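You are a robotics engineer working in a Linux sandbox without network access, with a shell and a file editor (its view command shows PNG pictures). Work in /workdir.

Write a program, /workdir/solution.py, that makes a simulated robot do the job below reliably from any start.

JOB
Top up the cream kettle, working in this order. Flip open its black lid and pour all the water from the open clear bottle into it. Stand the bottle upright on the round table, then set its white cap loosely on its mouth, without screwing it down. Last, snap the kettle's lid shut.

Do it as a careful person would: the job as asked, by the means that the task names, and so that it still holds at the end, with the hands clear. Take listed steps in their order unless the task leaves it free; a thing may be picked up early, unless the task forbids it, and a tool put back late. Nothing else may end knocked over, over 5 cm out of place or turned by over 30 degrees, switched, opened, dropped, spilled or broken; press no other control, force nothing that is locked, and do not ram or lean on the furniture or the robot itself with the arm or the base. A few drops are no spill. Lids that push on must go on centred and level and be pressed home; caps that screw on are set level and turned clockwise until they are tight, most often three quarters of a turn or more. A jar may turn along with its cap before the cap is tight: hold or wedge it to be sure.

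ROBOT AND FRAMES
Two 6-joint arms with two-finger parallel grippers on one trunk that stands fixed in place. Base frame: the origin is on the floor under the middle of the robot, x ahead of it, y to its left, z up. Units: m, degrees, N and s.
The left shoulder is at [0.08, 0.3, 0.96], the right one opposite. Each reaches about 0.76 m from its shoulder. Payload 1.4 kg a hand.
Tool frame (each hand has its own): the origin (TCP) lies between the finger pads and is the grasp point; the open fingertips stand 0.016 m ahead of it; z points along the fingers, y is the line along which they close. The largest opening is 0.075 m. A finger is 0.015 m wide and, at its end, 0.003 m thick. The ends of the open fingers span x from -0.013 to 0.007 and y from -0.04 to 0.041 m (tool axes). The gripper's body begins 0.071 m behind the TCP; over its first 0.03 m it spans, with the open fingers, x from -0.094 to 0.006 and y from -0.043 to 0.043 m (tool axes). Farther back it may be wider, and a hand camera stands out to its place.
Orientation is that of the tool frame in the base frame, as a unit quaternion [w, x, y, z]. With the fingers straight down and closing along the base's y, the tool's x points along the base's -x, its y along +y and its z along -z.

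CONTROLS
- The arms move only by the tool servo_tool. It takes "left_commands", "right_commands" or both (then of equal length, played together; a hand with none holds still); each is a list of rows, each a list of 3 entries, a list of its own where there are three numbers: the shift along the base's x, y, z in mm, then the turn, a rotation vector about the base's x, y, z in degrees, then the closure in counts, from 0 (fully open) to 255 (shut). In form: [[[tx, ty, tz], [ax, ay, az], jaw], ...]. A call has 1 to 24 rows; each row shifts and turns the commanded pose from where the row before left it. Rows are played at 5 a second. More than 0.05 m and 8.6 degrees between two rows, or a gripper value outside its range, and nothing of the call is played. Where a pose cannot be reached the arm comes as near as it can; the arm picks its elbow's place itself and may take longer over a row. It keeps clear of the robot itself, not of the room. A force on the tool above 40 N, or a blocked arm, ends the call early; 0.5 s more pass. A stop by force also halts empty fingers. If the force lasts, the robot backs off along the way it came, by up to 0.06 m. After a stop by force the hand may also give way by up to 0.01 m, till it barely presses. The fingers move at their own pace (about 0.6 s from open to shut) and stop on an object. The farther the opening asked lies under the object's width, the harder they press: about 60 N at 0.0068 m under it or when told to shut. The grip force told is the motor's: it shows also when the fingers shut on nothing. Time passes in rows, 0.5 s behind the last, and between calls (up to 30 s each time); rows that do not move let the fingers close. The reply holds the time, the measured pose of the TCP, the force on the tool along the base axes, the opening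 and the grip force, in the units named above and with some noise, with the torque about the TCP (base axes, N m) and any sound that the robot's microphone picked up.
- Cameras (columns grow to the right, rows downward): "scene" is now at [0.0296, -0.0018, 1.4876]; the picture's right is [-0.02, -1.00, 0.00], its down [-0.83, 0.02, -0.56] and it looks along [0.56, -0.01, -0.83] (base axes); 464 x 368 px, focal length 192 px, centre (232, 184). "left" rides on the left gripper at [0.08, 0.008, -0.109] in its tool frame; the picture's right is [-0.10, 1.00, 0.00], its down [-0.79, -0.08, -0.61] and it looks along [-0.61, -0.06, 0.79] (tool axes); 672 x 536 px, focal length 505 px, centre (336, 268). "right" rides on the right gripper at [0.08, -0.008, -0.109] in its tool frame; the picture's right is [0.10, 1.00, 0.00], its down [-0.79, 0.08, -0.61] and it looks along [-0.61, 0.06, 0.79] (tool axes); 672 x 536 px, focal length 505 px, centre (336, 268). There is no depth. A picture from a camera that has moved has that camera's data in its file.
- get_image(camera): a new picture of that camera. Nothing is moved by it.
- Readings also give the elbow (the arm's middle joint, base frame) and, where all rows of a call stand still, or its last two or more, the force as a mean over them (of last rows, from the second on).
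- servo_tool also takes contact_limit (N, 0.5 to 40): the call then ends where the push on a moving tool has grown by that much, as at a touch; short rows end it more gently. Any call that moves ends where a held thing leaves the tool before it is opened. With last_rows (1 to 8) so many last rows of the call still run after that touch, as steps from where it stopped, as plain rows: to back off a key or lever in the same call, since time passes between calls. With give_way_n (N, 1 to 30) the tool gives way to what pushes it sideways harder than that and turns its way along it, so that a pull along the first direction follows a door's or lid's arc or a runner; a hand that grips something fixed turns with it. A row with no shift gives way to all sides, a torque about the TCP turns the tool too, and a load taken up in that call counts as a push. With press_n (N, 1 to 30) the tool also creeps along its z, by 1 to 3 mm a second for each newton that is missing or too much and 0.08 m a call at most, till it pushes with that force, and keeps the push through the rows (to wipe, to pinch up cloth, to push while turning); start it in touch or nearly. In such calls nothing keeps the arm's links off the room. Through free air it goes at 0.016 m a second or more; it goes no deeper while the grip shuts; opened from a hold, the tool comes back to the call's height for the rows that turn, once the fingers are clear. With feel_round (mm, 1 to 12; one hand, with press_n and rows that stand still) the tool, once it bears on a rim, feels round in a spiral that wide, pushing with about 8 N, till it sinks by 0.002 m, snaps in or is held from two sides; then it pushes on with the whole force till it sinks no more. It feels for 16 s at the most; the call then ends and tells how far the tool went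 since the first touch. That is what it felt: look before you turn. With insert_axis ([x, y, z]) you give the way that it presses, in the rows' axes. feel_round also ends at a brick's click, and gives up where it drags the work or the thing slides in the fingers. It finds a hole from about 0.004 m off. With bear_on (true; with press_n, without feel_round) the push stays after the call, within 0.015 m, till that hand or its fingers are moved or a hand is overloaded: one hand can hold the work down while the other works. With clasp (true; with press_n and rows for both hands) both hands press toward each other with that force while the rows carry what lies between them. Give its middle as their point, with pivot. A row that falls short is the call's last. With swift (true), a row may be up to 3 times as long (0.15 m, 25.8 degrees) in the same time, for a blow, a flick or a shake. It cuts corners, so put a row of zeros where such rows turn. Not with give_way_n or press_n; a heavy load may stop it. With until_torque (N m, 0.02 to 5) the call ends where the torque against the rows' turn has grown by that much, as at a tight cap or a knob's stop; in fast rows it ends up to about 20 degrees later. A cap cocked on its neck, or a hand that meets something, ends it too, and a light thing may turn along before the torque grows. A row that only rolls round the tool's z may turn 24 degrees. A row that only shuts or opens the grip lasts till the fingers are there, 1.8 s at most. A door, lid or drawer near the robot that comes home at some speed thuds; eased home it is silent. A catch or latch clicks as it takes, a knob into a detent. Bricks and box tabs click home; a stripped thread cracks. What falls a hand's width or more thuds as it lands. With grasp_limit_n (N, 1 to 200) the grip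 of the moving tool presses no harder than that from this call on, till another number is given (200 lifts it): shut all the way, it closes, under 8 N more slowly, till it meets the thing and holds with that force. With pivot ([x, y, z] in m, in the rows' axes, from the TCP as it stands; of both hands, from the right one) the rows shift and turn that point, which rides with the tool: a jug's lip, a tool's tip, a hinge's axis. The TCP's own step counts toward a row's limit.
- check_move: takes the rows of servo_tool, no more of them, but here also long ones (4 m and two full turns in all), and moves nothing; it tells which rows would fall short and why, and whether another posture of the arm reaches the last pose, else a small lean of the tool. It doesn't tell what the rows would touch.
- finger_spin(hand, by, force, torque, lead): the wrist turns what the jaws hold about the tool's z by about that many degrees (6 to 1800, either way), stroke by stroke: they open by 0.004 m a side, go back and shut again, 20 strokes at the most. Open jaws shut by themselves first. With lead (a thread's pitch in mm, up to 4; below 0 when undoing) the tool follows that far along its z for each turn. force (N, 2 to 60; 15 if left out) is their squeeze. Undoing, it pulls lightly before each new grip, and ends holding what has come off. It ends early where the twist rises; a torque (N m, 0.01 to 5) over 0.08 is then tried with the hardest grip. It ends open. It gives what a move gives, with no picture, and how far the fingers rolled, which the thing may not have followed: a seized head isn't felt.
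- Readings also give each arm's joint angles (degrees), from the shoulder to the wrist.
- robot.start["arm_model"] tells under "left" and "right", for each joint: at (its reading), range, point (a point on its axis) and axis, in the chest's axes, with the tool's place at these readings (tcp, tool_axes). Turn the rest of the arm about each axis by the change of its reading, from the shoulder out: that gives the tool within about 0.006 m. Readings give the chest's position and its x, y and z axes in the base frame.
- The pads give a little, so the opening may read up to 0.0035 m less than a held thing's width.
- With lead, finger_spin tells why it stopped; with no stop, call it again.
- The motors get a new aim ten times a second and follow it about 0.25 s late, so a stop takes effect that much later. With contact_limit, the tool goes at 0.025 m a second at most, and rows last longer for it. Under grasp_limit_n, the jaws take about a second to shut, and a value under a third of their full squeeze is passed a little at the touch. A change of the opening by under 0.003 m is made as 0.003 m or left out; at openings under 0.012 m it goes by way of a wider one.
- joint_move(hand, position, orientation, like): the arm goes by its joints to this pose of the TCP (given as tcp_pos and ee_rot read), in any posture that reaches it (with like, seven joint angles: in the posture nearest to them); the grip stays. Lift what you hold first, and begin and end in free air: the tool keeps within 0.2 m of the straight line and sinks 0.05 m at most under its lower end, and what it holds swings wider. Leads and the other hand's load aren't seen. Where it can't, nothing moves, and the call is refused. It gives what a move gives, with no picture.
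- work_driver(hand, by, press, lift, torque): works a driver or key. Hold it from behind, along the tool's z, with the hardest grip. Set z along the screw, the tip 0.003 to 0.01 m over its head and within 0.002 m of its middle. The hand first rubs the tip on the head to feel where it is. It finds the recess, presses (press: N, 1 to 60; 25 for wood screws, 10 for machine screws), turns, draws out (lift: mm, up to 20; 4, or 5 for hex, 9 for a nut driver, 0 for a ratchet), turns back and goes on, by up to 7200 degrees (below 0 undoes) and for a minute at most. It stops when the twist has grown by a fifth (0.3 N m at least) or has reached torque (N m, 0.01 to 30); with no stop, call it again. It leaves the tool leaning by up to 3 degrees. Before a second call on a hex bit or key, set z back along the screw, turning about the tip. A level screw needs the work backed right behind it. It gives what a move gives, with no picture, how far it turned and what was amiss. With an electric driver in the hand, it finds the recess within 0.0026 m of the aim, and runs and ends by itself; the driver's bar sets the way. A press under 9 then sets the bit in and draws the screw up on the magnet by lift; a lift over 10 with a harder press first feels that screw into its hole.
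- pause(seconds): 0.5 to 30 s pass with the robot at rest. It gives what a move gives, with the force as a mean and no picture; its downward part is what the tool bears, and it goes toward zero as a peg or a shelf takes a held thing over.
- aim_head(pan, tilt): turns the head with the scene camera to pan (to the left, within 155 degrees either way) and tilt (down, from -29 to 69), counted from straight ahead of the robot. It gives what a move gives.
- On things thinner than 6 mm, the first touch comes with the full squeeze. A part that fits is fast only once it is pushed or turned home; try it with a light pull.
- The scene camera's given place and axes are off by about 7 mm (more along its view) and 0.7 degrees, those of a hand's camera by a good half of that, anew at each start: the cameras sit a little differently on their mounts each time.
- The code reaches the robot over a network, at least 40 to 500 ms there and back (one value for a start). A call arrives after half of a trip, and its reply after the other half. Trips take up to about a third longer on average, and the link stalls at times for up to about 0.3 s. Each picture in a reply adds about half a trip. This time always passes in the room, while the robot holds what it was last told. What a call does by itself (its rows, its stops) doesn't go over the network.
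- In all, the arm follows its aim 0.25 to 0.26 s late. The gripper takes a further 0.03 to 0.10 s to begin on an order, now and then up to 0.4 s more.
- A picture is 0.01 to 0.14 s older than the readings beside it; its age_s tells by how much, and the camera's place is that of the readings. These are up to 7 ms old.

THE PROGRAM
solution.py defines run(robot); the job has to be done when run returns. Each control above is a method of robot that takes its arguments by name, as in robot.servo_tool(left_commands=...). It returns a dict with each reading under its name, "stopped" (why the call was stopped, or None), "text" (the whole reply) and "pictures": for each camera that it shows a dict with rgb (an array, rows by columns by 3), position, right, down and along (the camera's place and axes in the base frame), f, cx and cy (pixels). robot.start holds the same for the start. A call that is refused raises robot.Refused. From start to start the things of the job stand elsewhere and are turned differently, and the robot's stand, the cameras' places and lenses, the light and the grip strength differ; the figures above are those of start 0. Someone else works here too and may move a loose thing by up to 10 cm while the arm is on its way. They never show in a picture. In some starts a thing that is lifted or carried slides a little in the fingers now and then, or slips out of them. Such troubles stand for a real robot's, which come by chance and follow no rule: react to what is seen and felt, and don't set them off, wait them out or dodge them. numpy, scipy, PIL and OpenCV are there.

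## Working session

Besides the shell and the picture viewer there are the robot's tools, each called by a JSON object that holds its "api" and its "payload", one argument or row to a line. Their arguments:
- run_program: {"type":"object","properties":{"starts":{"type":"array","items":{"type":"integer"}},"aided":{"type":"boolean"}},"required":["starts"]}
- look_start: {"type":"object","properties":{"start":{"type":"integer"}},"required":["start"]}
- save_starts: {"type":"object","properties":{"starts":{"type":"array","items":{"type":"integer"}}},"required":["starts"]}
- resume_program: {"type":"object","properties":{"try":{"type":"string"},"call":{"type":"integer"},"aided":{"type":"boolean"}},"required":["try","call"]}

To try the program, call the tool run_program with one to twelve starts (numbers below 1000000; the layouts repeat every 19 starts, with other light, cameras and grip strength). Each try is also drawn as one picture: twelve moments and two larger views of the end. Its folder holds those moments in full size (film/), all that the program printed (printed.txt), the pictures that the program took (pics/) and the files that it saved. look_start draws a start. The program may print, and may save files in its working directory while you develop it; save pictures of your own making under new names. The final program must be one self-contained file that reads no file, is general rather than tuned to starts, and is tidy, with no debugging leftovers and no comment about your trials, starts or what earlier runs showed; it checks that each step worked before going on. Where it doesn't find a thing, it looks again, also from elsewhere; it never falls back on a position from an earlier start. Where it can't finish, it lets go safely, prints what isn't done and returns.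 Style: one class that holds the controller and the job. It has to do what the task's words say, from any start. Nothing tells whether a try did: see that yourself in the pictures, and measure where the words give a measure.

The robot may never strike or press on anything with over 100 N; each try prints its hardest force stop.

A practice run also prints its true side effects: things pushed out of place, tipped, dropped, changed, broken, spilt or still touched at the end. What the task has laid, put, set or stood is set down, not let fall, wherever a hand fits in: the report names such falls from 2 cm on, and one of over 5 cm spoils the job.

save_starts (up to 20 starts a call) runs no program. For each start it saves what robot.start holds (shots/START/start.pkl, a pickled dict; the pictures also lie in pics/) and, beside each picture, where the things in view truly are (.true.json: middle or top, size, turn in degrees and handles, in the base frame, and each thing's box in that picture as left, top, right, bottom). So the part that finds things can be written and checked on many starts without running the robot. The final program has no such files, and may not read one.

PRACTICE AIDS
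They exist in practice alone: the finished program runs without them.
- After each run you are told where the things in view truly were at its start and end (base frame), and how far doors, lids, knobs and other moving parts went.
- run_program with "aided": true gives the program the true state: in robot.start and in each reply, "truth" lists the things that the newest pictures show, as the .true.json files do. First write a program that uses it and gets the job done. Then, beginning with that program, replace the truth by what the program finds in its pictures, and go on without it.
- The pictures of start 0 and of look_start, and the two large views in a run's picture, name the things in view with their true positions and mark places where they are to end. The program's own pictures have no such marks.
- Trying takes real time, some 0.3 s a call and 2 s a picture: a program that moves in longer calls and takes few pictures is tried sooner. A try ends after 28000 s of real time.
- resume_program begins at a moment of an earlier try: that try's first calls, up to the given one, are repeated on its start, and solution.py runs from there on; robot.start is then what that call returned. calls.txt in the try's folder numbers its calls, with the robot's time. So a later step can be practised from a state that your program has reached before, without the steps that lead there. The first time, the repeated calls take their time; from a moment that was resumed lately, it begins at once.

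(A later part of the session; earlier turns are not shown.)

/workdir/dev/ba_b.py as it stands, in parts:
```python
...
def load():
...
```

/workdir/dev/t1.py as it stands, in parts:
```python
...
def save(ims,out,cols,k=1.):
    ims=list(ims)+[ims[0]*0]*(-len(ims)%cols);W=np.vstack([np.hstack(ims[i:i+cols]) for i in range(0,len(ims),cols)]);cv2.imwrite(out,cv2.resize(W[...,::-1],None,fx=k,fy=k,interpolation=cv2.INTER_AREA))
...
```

View /tmp/ends.png

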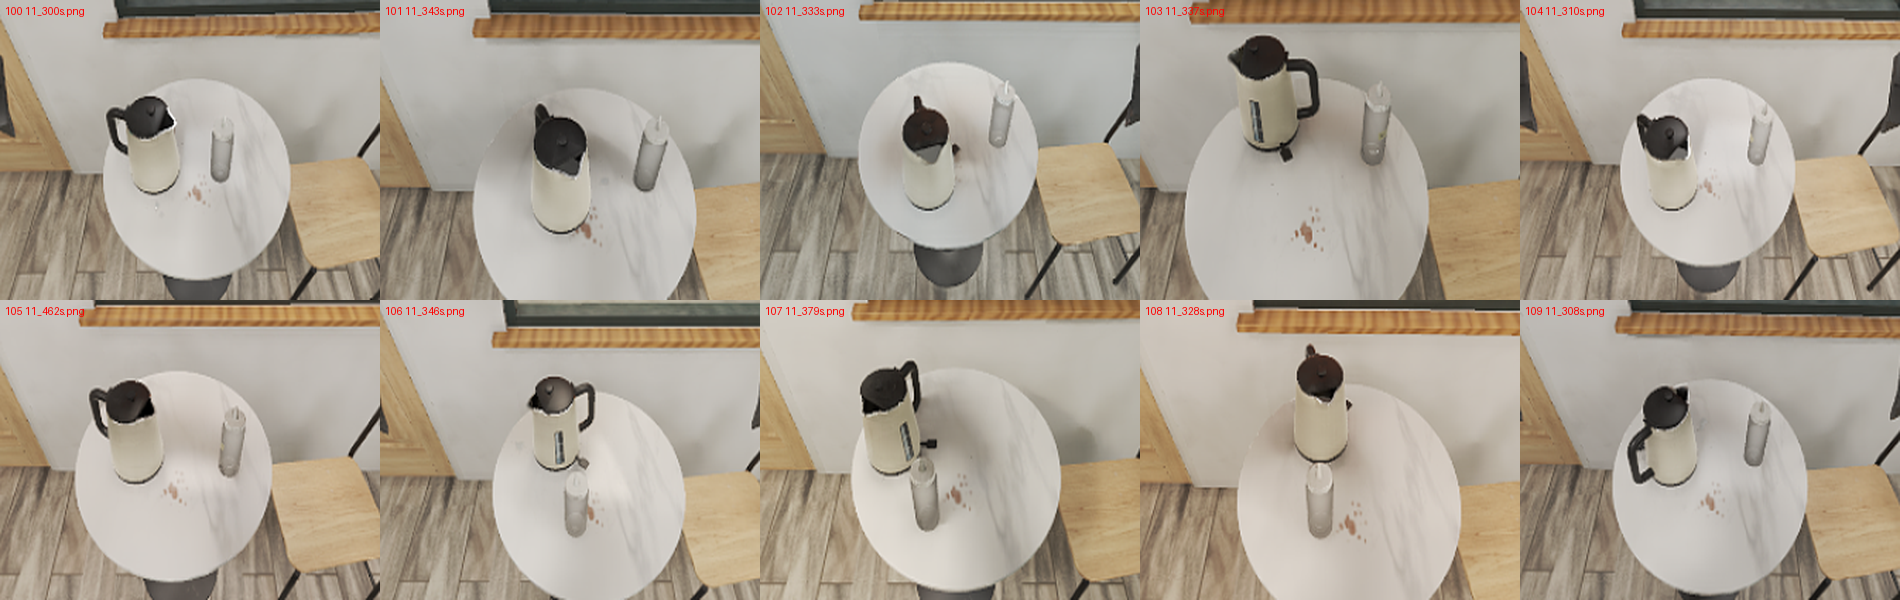

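View /workdir/runs/046_start103/film.png

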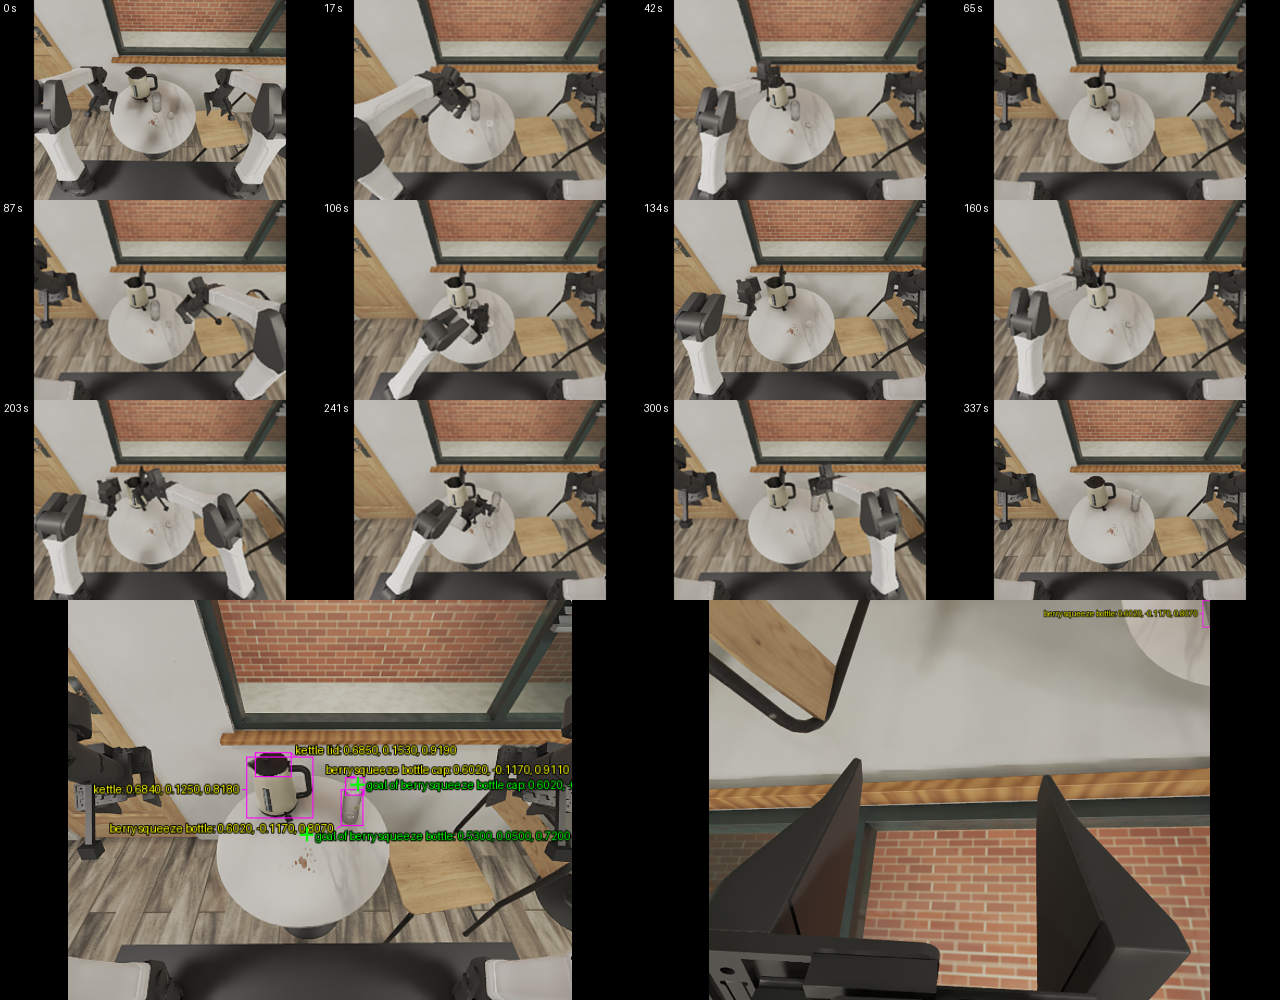

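{"api": "run_program", "payload": {
  "starts": [110,111,112,113,114,115,116,117,118,122]
}}

```text
start 110: the program ran to its end; ended at 317 s after 162 calls; force stops 0; side effects: none; picture: runs/047_start110/film.png
truly, at the start (base frame, m): kettle lid middle [0.643, 0.081, 0.919], turned to -0.0 degrees (shut 0.0, open 82.0); berry squeeze bottle middle [0.487, 0.008, 0.807], turned -157.0 degrees; kettle middle [0.648, 0.053, 0.818], turned -79.0 degrees; berry squeeze bottle cap middle [0.49, -0.12, 0.745], turned 0.0 degrees
truly, at the end (base frame, m): kettle lid middle [0.644, 0.079, 0.919], turned to -0.0 degrees (shut 0.0, open 82.0); berry squeeze bottle middle [0.422, 0.105, 0.807], turned -168.0 degrees; kettle middle [0.648, 0.051, 0.818], turned -81.0 degrees; second bistro table top top [0.58, 0.0, 0.72], turned 0.0 degrees; berry squeeze bottle cap middle [0.422, 0.105, 0.911], turned 16.0 degrees
truly, parts that move: kettle lid turns from 0 (shut) to 82 (open) degrees: -0 at the start, -0 to 82 on the way, -0 at the end; kettle switch turns from 0 (shut) to 14 (open) degrees: -0 at the start, -0 to -0 on the way, 0 at the end
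The kettle is topped up and shut, and the bottle stands on the table with its cap on.

start 111: the program ran to its end; ended at 367 s after 175 calls; force stops 0; side effects: none; picture: runs/047_start111/film.png
truly, at the start (base frame, m): kettle lid middle [0.549, 0.206, 0.919], turned to -0.0 degrees (shut 0.0, open 82.0); berry squeeze bottle middle [0.544, 0.052, 0.807], turned 24.0 degrees; kettle middle [0.577, 0.208, 0.818], turned 5.0 degrees; second bistro table top top [0.58, 0.0, 0.72], turned 0.0 degrees; berry squeeze bottle cap middle [0.42, -0.018, 0.745], turned 0.0 degrees; kettle switch middle [0.609, 0.113, 0.742], turned to -0.0 degrees (shut 0.0, open 14.0)
truly, at the end (base frame, m): kettle lid middle [0.549, 0.206, 0.919], turned to -0.0 degrees (shut 0.0, open 82.0); berry squeeze bottle middle [0.536, -0.077, 0.807], turned -17.0 degrees; kettle middle [0.577, 0.208, 0.818], turned 5.0 degrees; second bistro table top top [0.58, 0.0, 0.72], turned 0.0 degrees; berry squeeze bottle cap middle [0.536, -0.077, 0.911], turned -13.0 degrees
truly, parts that move: kettle lid turns from 0 (shut) to 82 (open) degrees: -0 at the start, -0 to 82 on the way, -0 at the end; kettle switch turns from 0 (shut) to 14 (open) degrees: -0 at the start, -0 to -0 on the way, 0 at the end
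The kettle is topped up and shut, and the bottle stands on the table with its cap on.

start 112: the program ran to its end; ended at 329 s after 166 calls; force stops 0; side effects: none; picture: runs/047_start112/film.png
truly, at the start (base frame, m): kettle lid middle [0.554, 0.084, 0.919], turned to -0.0 degrees (shut 0.0, open 82.0); berry squeeze bottle middle [0.721, -0.138, 0.807], turned 152.0 degrees; kettle middle [0.555, 0.056, 0.818], turned -86.0 degrees; second bistro table top top [0.53, 0.0, 0.72], turned 0.0 degrees; berry squeeze bottle cap middle [0.496, -0.12, 0.745], turned 0.0 degrees; kettle switch middle [0.46, 0.026, 0.742], turned to -0.0 degrees (shut 0.0, open 14.0)
truly, at the end (base frame, m): kettle lid middle [0.555, 0.082, 0.919], turned to -0.0 degrees (shut 0.0, open 82.0); berry squeeze bottle middle [0.369, 0.075, 0.807], turned -156.0 degrees; kettle middle [0.555, 0.054, 0.818], turned -88.0 degrees; second bistro table top top [0.53, 0.0, 0.72], turned 0.0 degrees; berry squeeze bottle cap middle [0.369, 0.075, 0.911], turned 26.0 degrees
truly, parts that move: kettle lid turns from 0 (shut) to 82 (open) degrees: -0 at the start, -0 to 82 on the way, -0 at the end; kettle switch turns from 0 (shut) to 14 (open) degrees: -0 at the start, -0 to -0 on the way, 0 at the end
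The kettle is topped up and shut, and the bottle stands on the table with its cap on.

start 113: the program ran to its end; ended at 316 s after 158 calls; force stops 0; side effects: none; picture: runs/047_start113/film.png
truly, at the start (base frame, m): kettle lid middle [0.528, 0.141, 0.919], turned to -0.0 degrees (shut 0.0, open 82.0); berry squeeze bottle middle [0.582, -0.02, 0.807], turned 134.0 degrees; kettle middle [0.523, 0.169, 0.818], turned 102.0 degrees; second bistro table top top [0.58, 0.0, 0.72], turned 0.0 degrees; berry squeeze bottle cap middle [0.42, -0.046, 0.745], turned 0.0 degrees; kettle switch middle [0.612, 0.212, 0.742], turned to -0.0 degrees (shut 0.0, open 14.0)
truly, at the end (base frame, m): kettle lid middle [0.529, 0.142, 0.919], turned to -0.0 degrees (shut 0.0, open 82.0); berry squeeze bottle middle [0.539, -0.165, 0.807], turned 137.0 degrees; kettle middle [0.523, 0.17, 0.818], turned 103.0 degrees; second bistro table top top [0.58, 0.0, 0.72], turned 0.0 degrees; berry squeeze bottle cap middle [0.539, -0.165, 0.911], turned -19.0 degrees
truly, parts that move: kettle lid turns from 0 (shut) to 82 (open) degrees: -0 at the start, -0 to 82 on the way, -0 at the end; kettle switch turns from 0 (shut) to 14 (open) degrees: -0 at the start, -0 to -0 on the way, 0 at the end
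The kettle is topped up and shut, and the bottle stands on the table with its cap on.

start 114: the program ran to its end; ended at 403 s after 171 calls; force stops 0; side effects: none; picture: runs/047_start114/film.png
truly, at the start (base frame, m): kettle lid middle [0.533, 0.156, 0.919], turned to -0.0 degrees (shut 0.0, open 82.0); berry squeeze bottle middle [0.57, -0.023, 0.807], turned -56.0 degrees; kettle middle [0.56, 0.148, 0.818], turned -14.0 degrees; second bistro table top top [0.58, -0.05, 0.72], turned 0.0 degrees; berry squeeze bottle cap middle [0.42, -0.086, 0.745], turned 0.0 degrees; kettle switch middle [0.56, 0.049, 0.742], turned to -0.0 degrees (shut 0.0, open 14.0)
truly, at the end (base frame, m): kettle lid middle [0.533, 0.156, 0.919], turned to -0.0 degrees (shut 0.0, open 82.0); berry squeeze bottle middle [0.561, -0.184, 0.807], turned -77.0 degrees; kettle middle [0.56, 0.148, 0.818], turned -14.0 degrees; second bistro table top top [0.58, -0.05, 0.72], turned 0.0 degrees; berry squeeze bottle cap middle [0.561, -0.184, 0.911], turned -13.0 degrees
truly, parts that move: kettle lid turns from 0 (shut) to 82 (open) degrees: -0 at the start, -0 to 82 on the way, -0 at the end; kettle switch turns from 0 (shut) to 14 (open) degrees: -0 at the start, -0 to -0 on the way, 0 at the end
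The kettle is topped up and shut, and the bottle stands on the table with its cap on.

start 115: the program ran to its end; ended at 336 s after 162 calls; force stops 0; side effects: none; picture: runs/047_start115/film.png
truly, at the start (base frame, m): kettle lid middle [0.552, 0.07, 0.919], turned to -0.0 degrees (shut 0.0, open 82.0); berry squeeze bottle middle [0.668, -0.191, 0.807], turned -146.0 degrees; kettle middle [0.561, 0.097, 0.818], turned 74.0 degrees; second bistro table top top [0.63, -0.05, 0.72], turned 0.0 degrees; berry squeeze bottle cap middle [0.429, -0.17, 0.745], turned 0.0 degrees
truly, at the end (base frame, m): kettle lid middle [0.553, 0.071, 0.919], turned to -0.0 degrees (shut 0.0, open 82.0); berry squeeze bottle middle [0.553, -0.214, 0.807], turned -106.0 degrees; kettle middle [0.561, 0.098, 0.818], turned 74.0 degrees; second bistro table top top [0.63, -0.05, 0.72], turned 0.0 degrees; berry squeeze bottle cap middle [0.553, -0.214, 0.911], turned -9.0 degrees
truly, parts that move: kettle lid turns from 0 (shut) to 82 (open) degrees: -0 at the start, -0 to 82 on the way, -0 at the end; kettle switch turns from 0 (shut) to 14 (open) degrees: -0 at the start, -0 to -0 on the way, 0 at the end
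The kettle is topped up and shut, and the bottle stands on the table with its cap on.

start 116: the program ran to its end; ended at 379 s after 208 calls; force stops 0; side effects: none; picture: runs/047_start116/film.png
truly, at the start (base frame, m): kettle lid middle [0.505, 0.128, 0.919], turned to -0.0 degrees (shut 0.0, open 82.0); berry squeeze bottle middle [0.606, -0.153, 0.807], turned 36.0 degrees; kettle middle [0.504, 0.156, 0.818], turned 93.0 degrees; second bistro table top top [0.53, -0.05, 0.72], turned 0.0 degrees; berry squeeze bottle cap middle [0.434, -0.17, 0.745], turned 0.0 degrees; kettle switch middle [0.6, 0.185, 0.742], turned to -0.0 degrees (shut 0.0, open 14.0)
truly, at the end (base frame, m): kettle lid middle [0.505, 0.129, 0.919], turned to -0.0 degrees (shut 0.0, open 82.0); berry squeeze bottle middle [0.585, -0.091, 0.807], turned 46.0 degrees; kettle middle [0.504, 0.157, 0.818], turned 93.0 degrees; second bistro table top top [0.53, -0.05, 0.72], turned 0.0 degrees; berry squeeze bottle cap middle [0.585, -0.091, 0.911], turned -4.0 degrees
truly, parts that move: kettle lid turns from 0 (shut) to 82 (open) degrees: -0 at the start, -0 to 82 on the way, -0 at the end; kettle switch turns from 0 (shut) to 14 (open) degrees: -0 at the start, -0 to -0 on the way, 0 at the end
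Trying to set the cap on the bottle: the cap and the bottle are not both in view.
Trying to set the cap on the bottle: the cap does not go on.
The kettle is topped up and shut, and the bottle stands on the table with its cap on.

start 117: the program ran to its end; ended at 292 s after 157 calls; force stops 0; side effects: none; picture: runs/047_start117/film.png
truly, at the start (base frame, m): kettle lid middle [0.676, 0.083, 0.919], turned to -0.0 degrees (shut 0.0, open 82.0); berry squeeze bottle middle [0.714, -0.067, 0.807], turned -17.0 degrees; kettle middle [0.671, 0.111, 0.818], turned 101.0 degrees; second bistro table top top [0.58, 0.0, 0.72], turned 0.0 degrees; berry squeeze bottle cap middle [0.572, -0.12, 0.745], turned 0.0 degrees; kettle switch middle [0.761, 0.153, 0.742], turned to -0.0 degrees (shut 0.0, open 14.0)
truly, at the end (base frame, m): kettle lid middle [0.676, 0.085, 0.919], turned to -0.0 degrees (shut 0.0, open 82.0); berry squeeze bottle middle [0.475, 0.014, 0.807], turned 20.0 degrees; kettle middle [0.671, 0.112, 0.818], turned 103.0 degrees; berry squeeze bottle cap middle [0.475, 0.014, 0.911], turned 18.0 degrees
truly, parts that move: kettle lid turns from 0 (shut) to 82 (open) degrees: -0 at the start, -0 to 82 on the way, -0 at the end; kettle switch turns from 0 (shut) to 14 (open) degrees: -0 at the start, -0 to -0 on the way, 0 at the end
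The kettle is topped up and shut, and the bottle stands on the table with its cap on.

start 118: the program ran to its end; ended at 357 s after 163 calls; force stops 0; side effects: none; picture: runs/047_start118/film.png
truly, at the start (base frame, m): kettle lid middle [0.476, 0.113, 0.919], turned to -0.0 degrees (shut 0.0, open 82.0); berry squeeze bottle middle [0.462, -0.149, 0.807], turned -76.0 degrees; kettle middle [0.462, 0.088, 0.818], turned -118.0 degrees; second bistro table top top [0.53, -0.05, 0.72], turned 0.0 degrees; berry squeeze bottle cap middle [0.37, -0.204, 0.745], turned 0.0 degrees; kettle switch middle [0.366, 0.112, 0.742], turned to -0.0 degrees (shut 0.0, open 14.0)
truly, at the end (base frame, m): kettle lid middle [0.476, 0.113, 0.919], turned to -0.0 degrees (shut 0.0, open 82.0); berry squeeze bottle middle [0.509, -0.093, 0.807], turned -44.0 degrees; kettle middle [0.462, 0.088, 0.818], turned -118.0 degrees; second bistro table top top [0.53, -0.05, 0.72], turned 0.0 degrees; berry squeeze bottle cap middle [0.509, -0.093, 0.911], turned 8.0 degrees; kettle switch middle [0.366, 0.112, 0.742], turned to 0.0 degrees (shut 0.0, open 14.0)
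truly, parts that move: kettle lid turns from 0 (shut) to 82 (open) degrees: -0 at the start, -0 to 82 on the way, -0 at the end; kettle switch turns from 0 (shut) to 14 (open) degrees: -0 at the start, -0 to -0 on the way, 0 at the end
The kettle is topped up and shut, and the bottle stands on the table with its cap on.

start 122: the program ran to its end; ended at 364 s after 198 calls; force stops 0; side effects: none; picture: runs/047_start122/film.png
truly, at the start (base frame, m): kettle lid middle [0.685, 0.154, 0.919], turned to -0.0 degrees (shut 0.0, open 82.0); berry squeeze bottle middle [0.528, 0.024, 0.807], turned 24.0 degrees; kettle middle [0.684, 0.126, 0.818], turned -92.0 degrees; second bistro table top top [0.53, 0.05, 0.72], turned 0.0 degrees; berry squeeze bottle cap middle [0.475, -0.07, 0.745], turned 0.0 degrees; kettle switch middle [0.586, 0.106, 0.742], turned to -0.0 degrees (shut 0.0, open 14.0)
truly, at the end (base frame, m): kettle lid middle [0.685, 0.153, 0.919], turned to -0.0 degrees (shut 0.0, open 82.0); berry squeeze bottle middle [0.6, -0.119, 0.807], turned 48.0 degrees; kettle middle [0.684, 0.125, 0.818], turned -92.0 degrees; second bistro table top top [0.53, 0.05, 0.72], turned 0.0 degrees; berry squeeze bottle cap middle [0.6, -0.119, 0.911], turned 9.0 degrees
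truly, parts that move: kettle lid turns from 0 (shut) to 82 (open) degrees: -0 at the start, -0 to 82 on the way, -0 at the end; kettle switch turns from 0 (shut) to 14 (open) degrees: -0 at the start, -0 to -0 on the way, 0 at the end
Trying to set the cap on the bottle: the cap does not go on.
The kettle is topped up and shut, and the bottle stands on the table with its cap on.
```

```bash
cd /workdir; python3 - <<'EOF'
from PIL import Image,ImageDraw
import glob,json,numpy as np,re
S=[110,111,112,113,114,115,116,117,118,122]
B={110:(.422,.105),111:(.536,-.077),112:(.369,.075),113:(.539,-.165),114:(.561,-.184),115:(.553,-.214),116:(.585,-.091),117:(.475,.014),118:(.509,-.093),122:(.6,-.119)}
W=Image.new('RGB',(5*360,4*290))
for i,s in enumerate(S):
    d=f'/workdir/runs/047_start{s}'
    im=Image.open(sorted(glob.glob(d+'/film/*s.png'))[-1]).convert('RGB');w,h=im.size
    im=im.crop((int(w*.29),int(h*.3),int(w*.71),int(h*.72))).resize((360,290),Image.LANCZOS);ImageDraw.Draw(im).text((5,5),str(s),fill=(255,0,0))
    W.paste(im,(i%5*360,i//5*580))
    best=None
    for f in [x for x in sorted(glob.glob(d+'/pics/*.png')) if 'scene' not in x][-4:]:
        c=json.load(open(f[:-4]+'.json'));v=np.array([*B[s],.87])-c['position'];z=v@c['along']
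        e=abs(v@c['right']/z)+abs(v@c['down']/z+.1)*.5+np.linalg.norm(v)
        if z>0 and (best is None or e<best[0]): best=e,f
    im=Image.open(best[1]).convert('RGB').rotate(180).resize((360,290),Image.LANCZOS);W.paste(im,(i%5*360,i//5*580+290))
W.save('/tmp/ends.png')
EOF
cmp solution.py runs/047_start122/solution.py && cmp solution.py runs/046_start100/solution.py && echo same; grep -n -i -E 'open\(|pickle|truth|start [0-9]|trial|debug|TODO' solution.py; grep -c '' solution.py; grep -n '^class \|^import\|^from' solution.py
```

```text
same
1197:    def lid_is_open(self, hand):
1214:        if self.attempt and self.lid_is_open(self.free_hand()):
1248:        if not self.lid_is_open((push or pull).hand):
1261:        if not self.lid_is_open(hand):
1271:        if self.lid_is_open(hand):
1466:                is_open = self.lid_is_open(OTHER[hand])
1637
8:from itertools import product
9:from types import SimpleNamespace
11:import cv2
12:import numpy as np
13:from numpy.linalg import inv, norm
14:from scipy.spatial.transform import Rotation
416:class Failure(Exception):
444:class KettleJob:
```

View /tmp/ends.png

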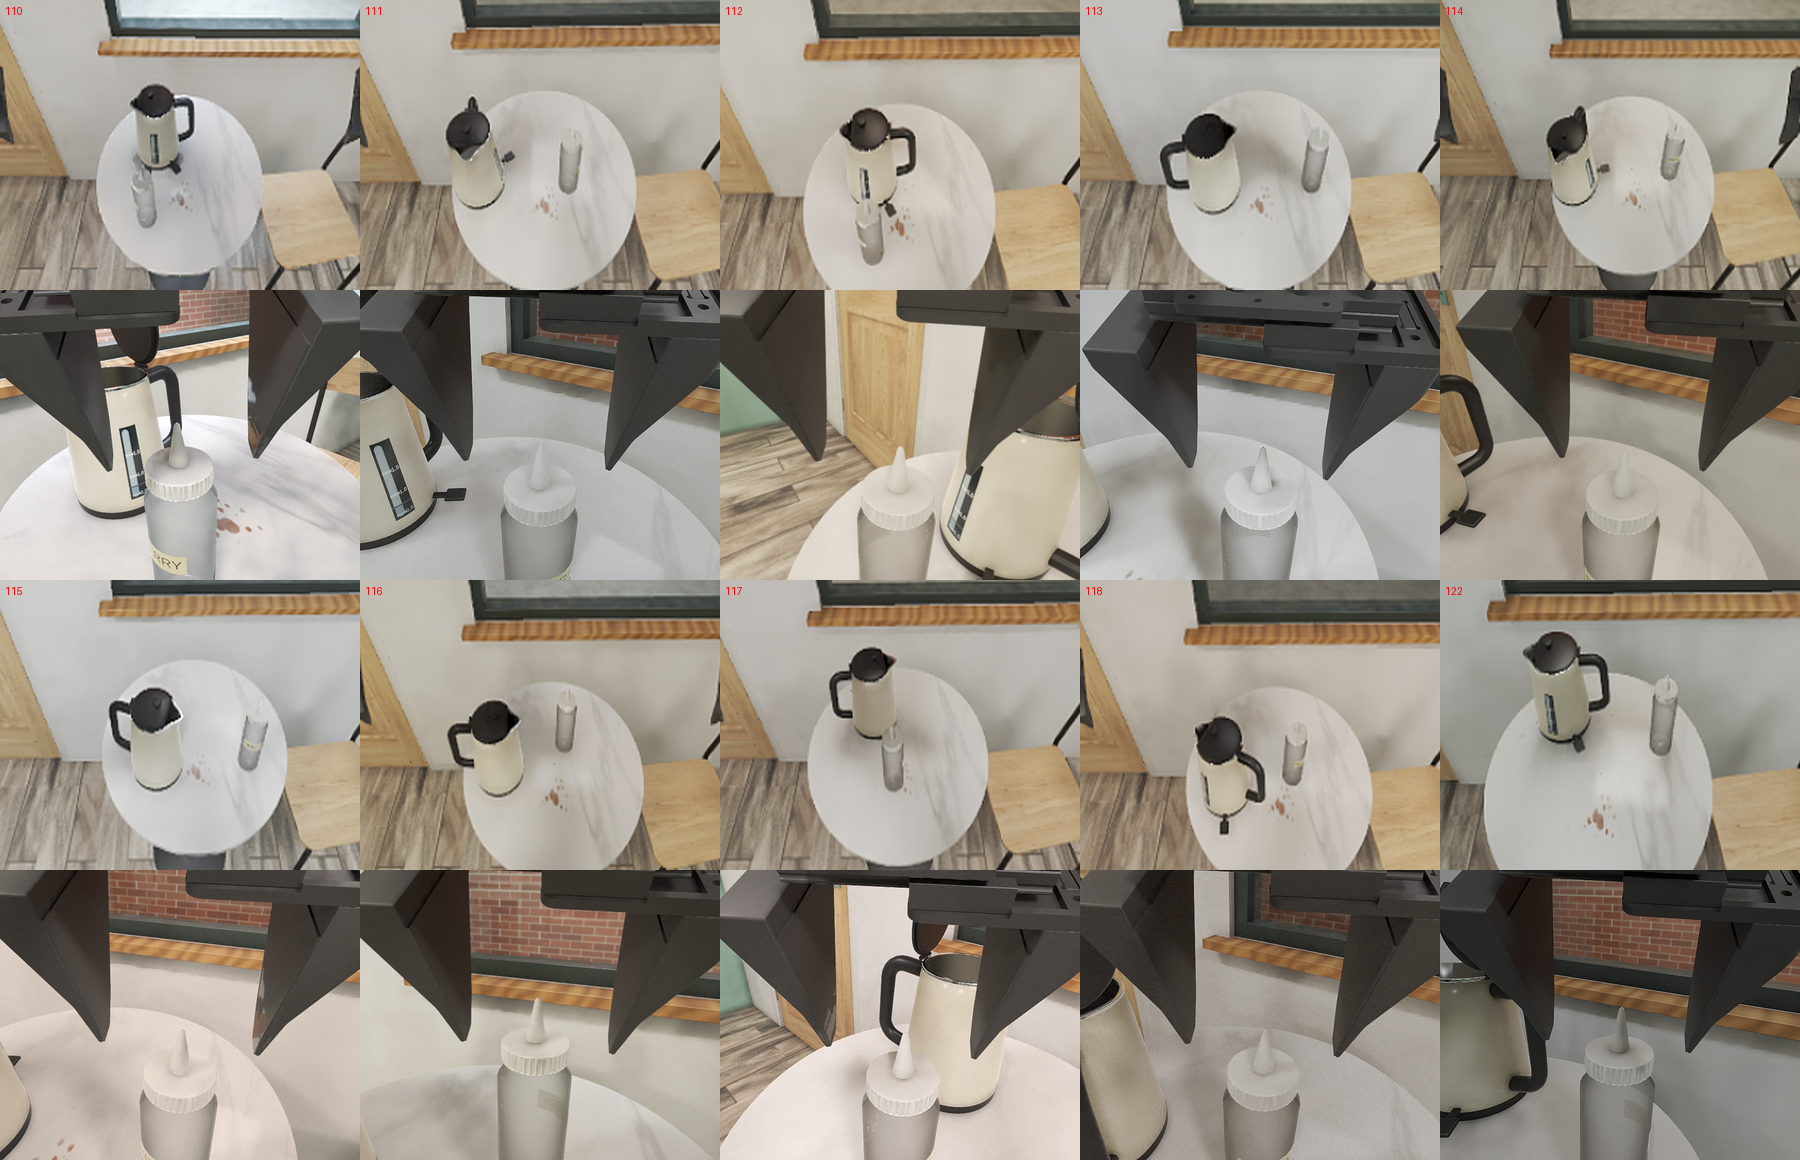

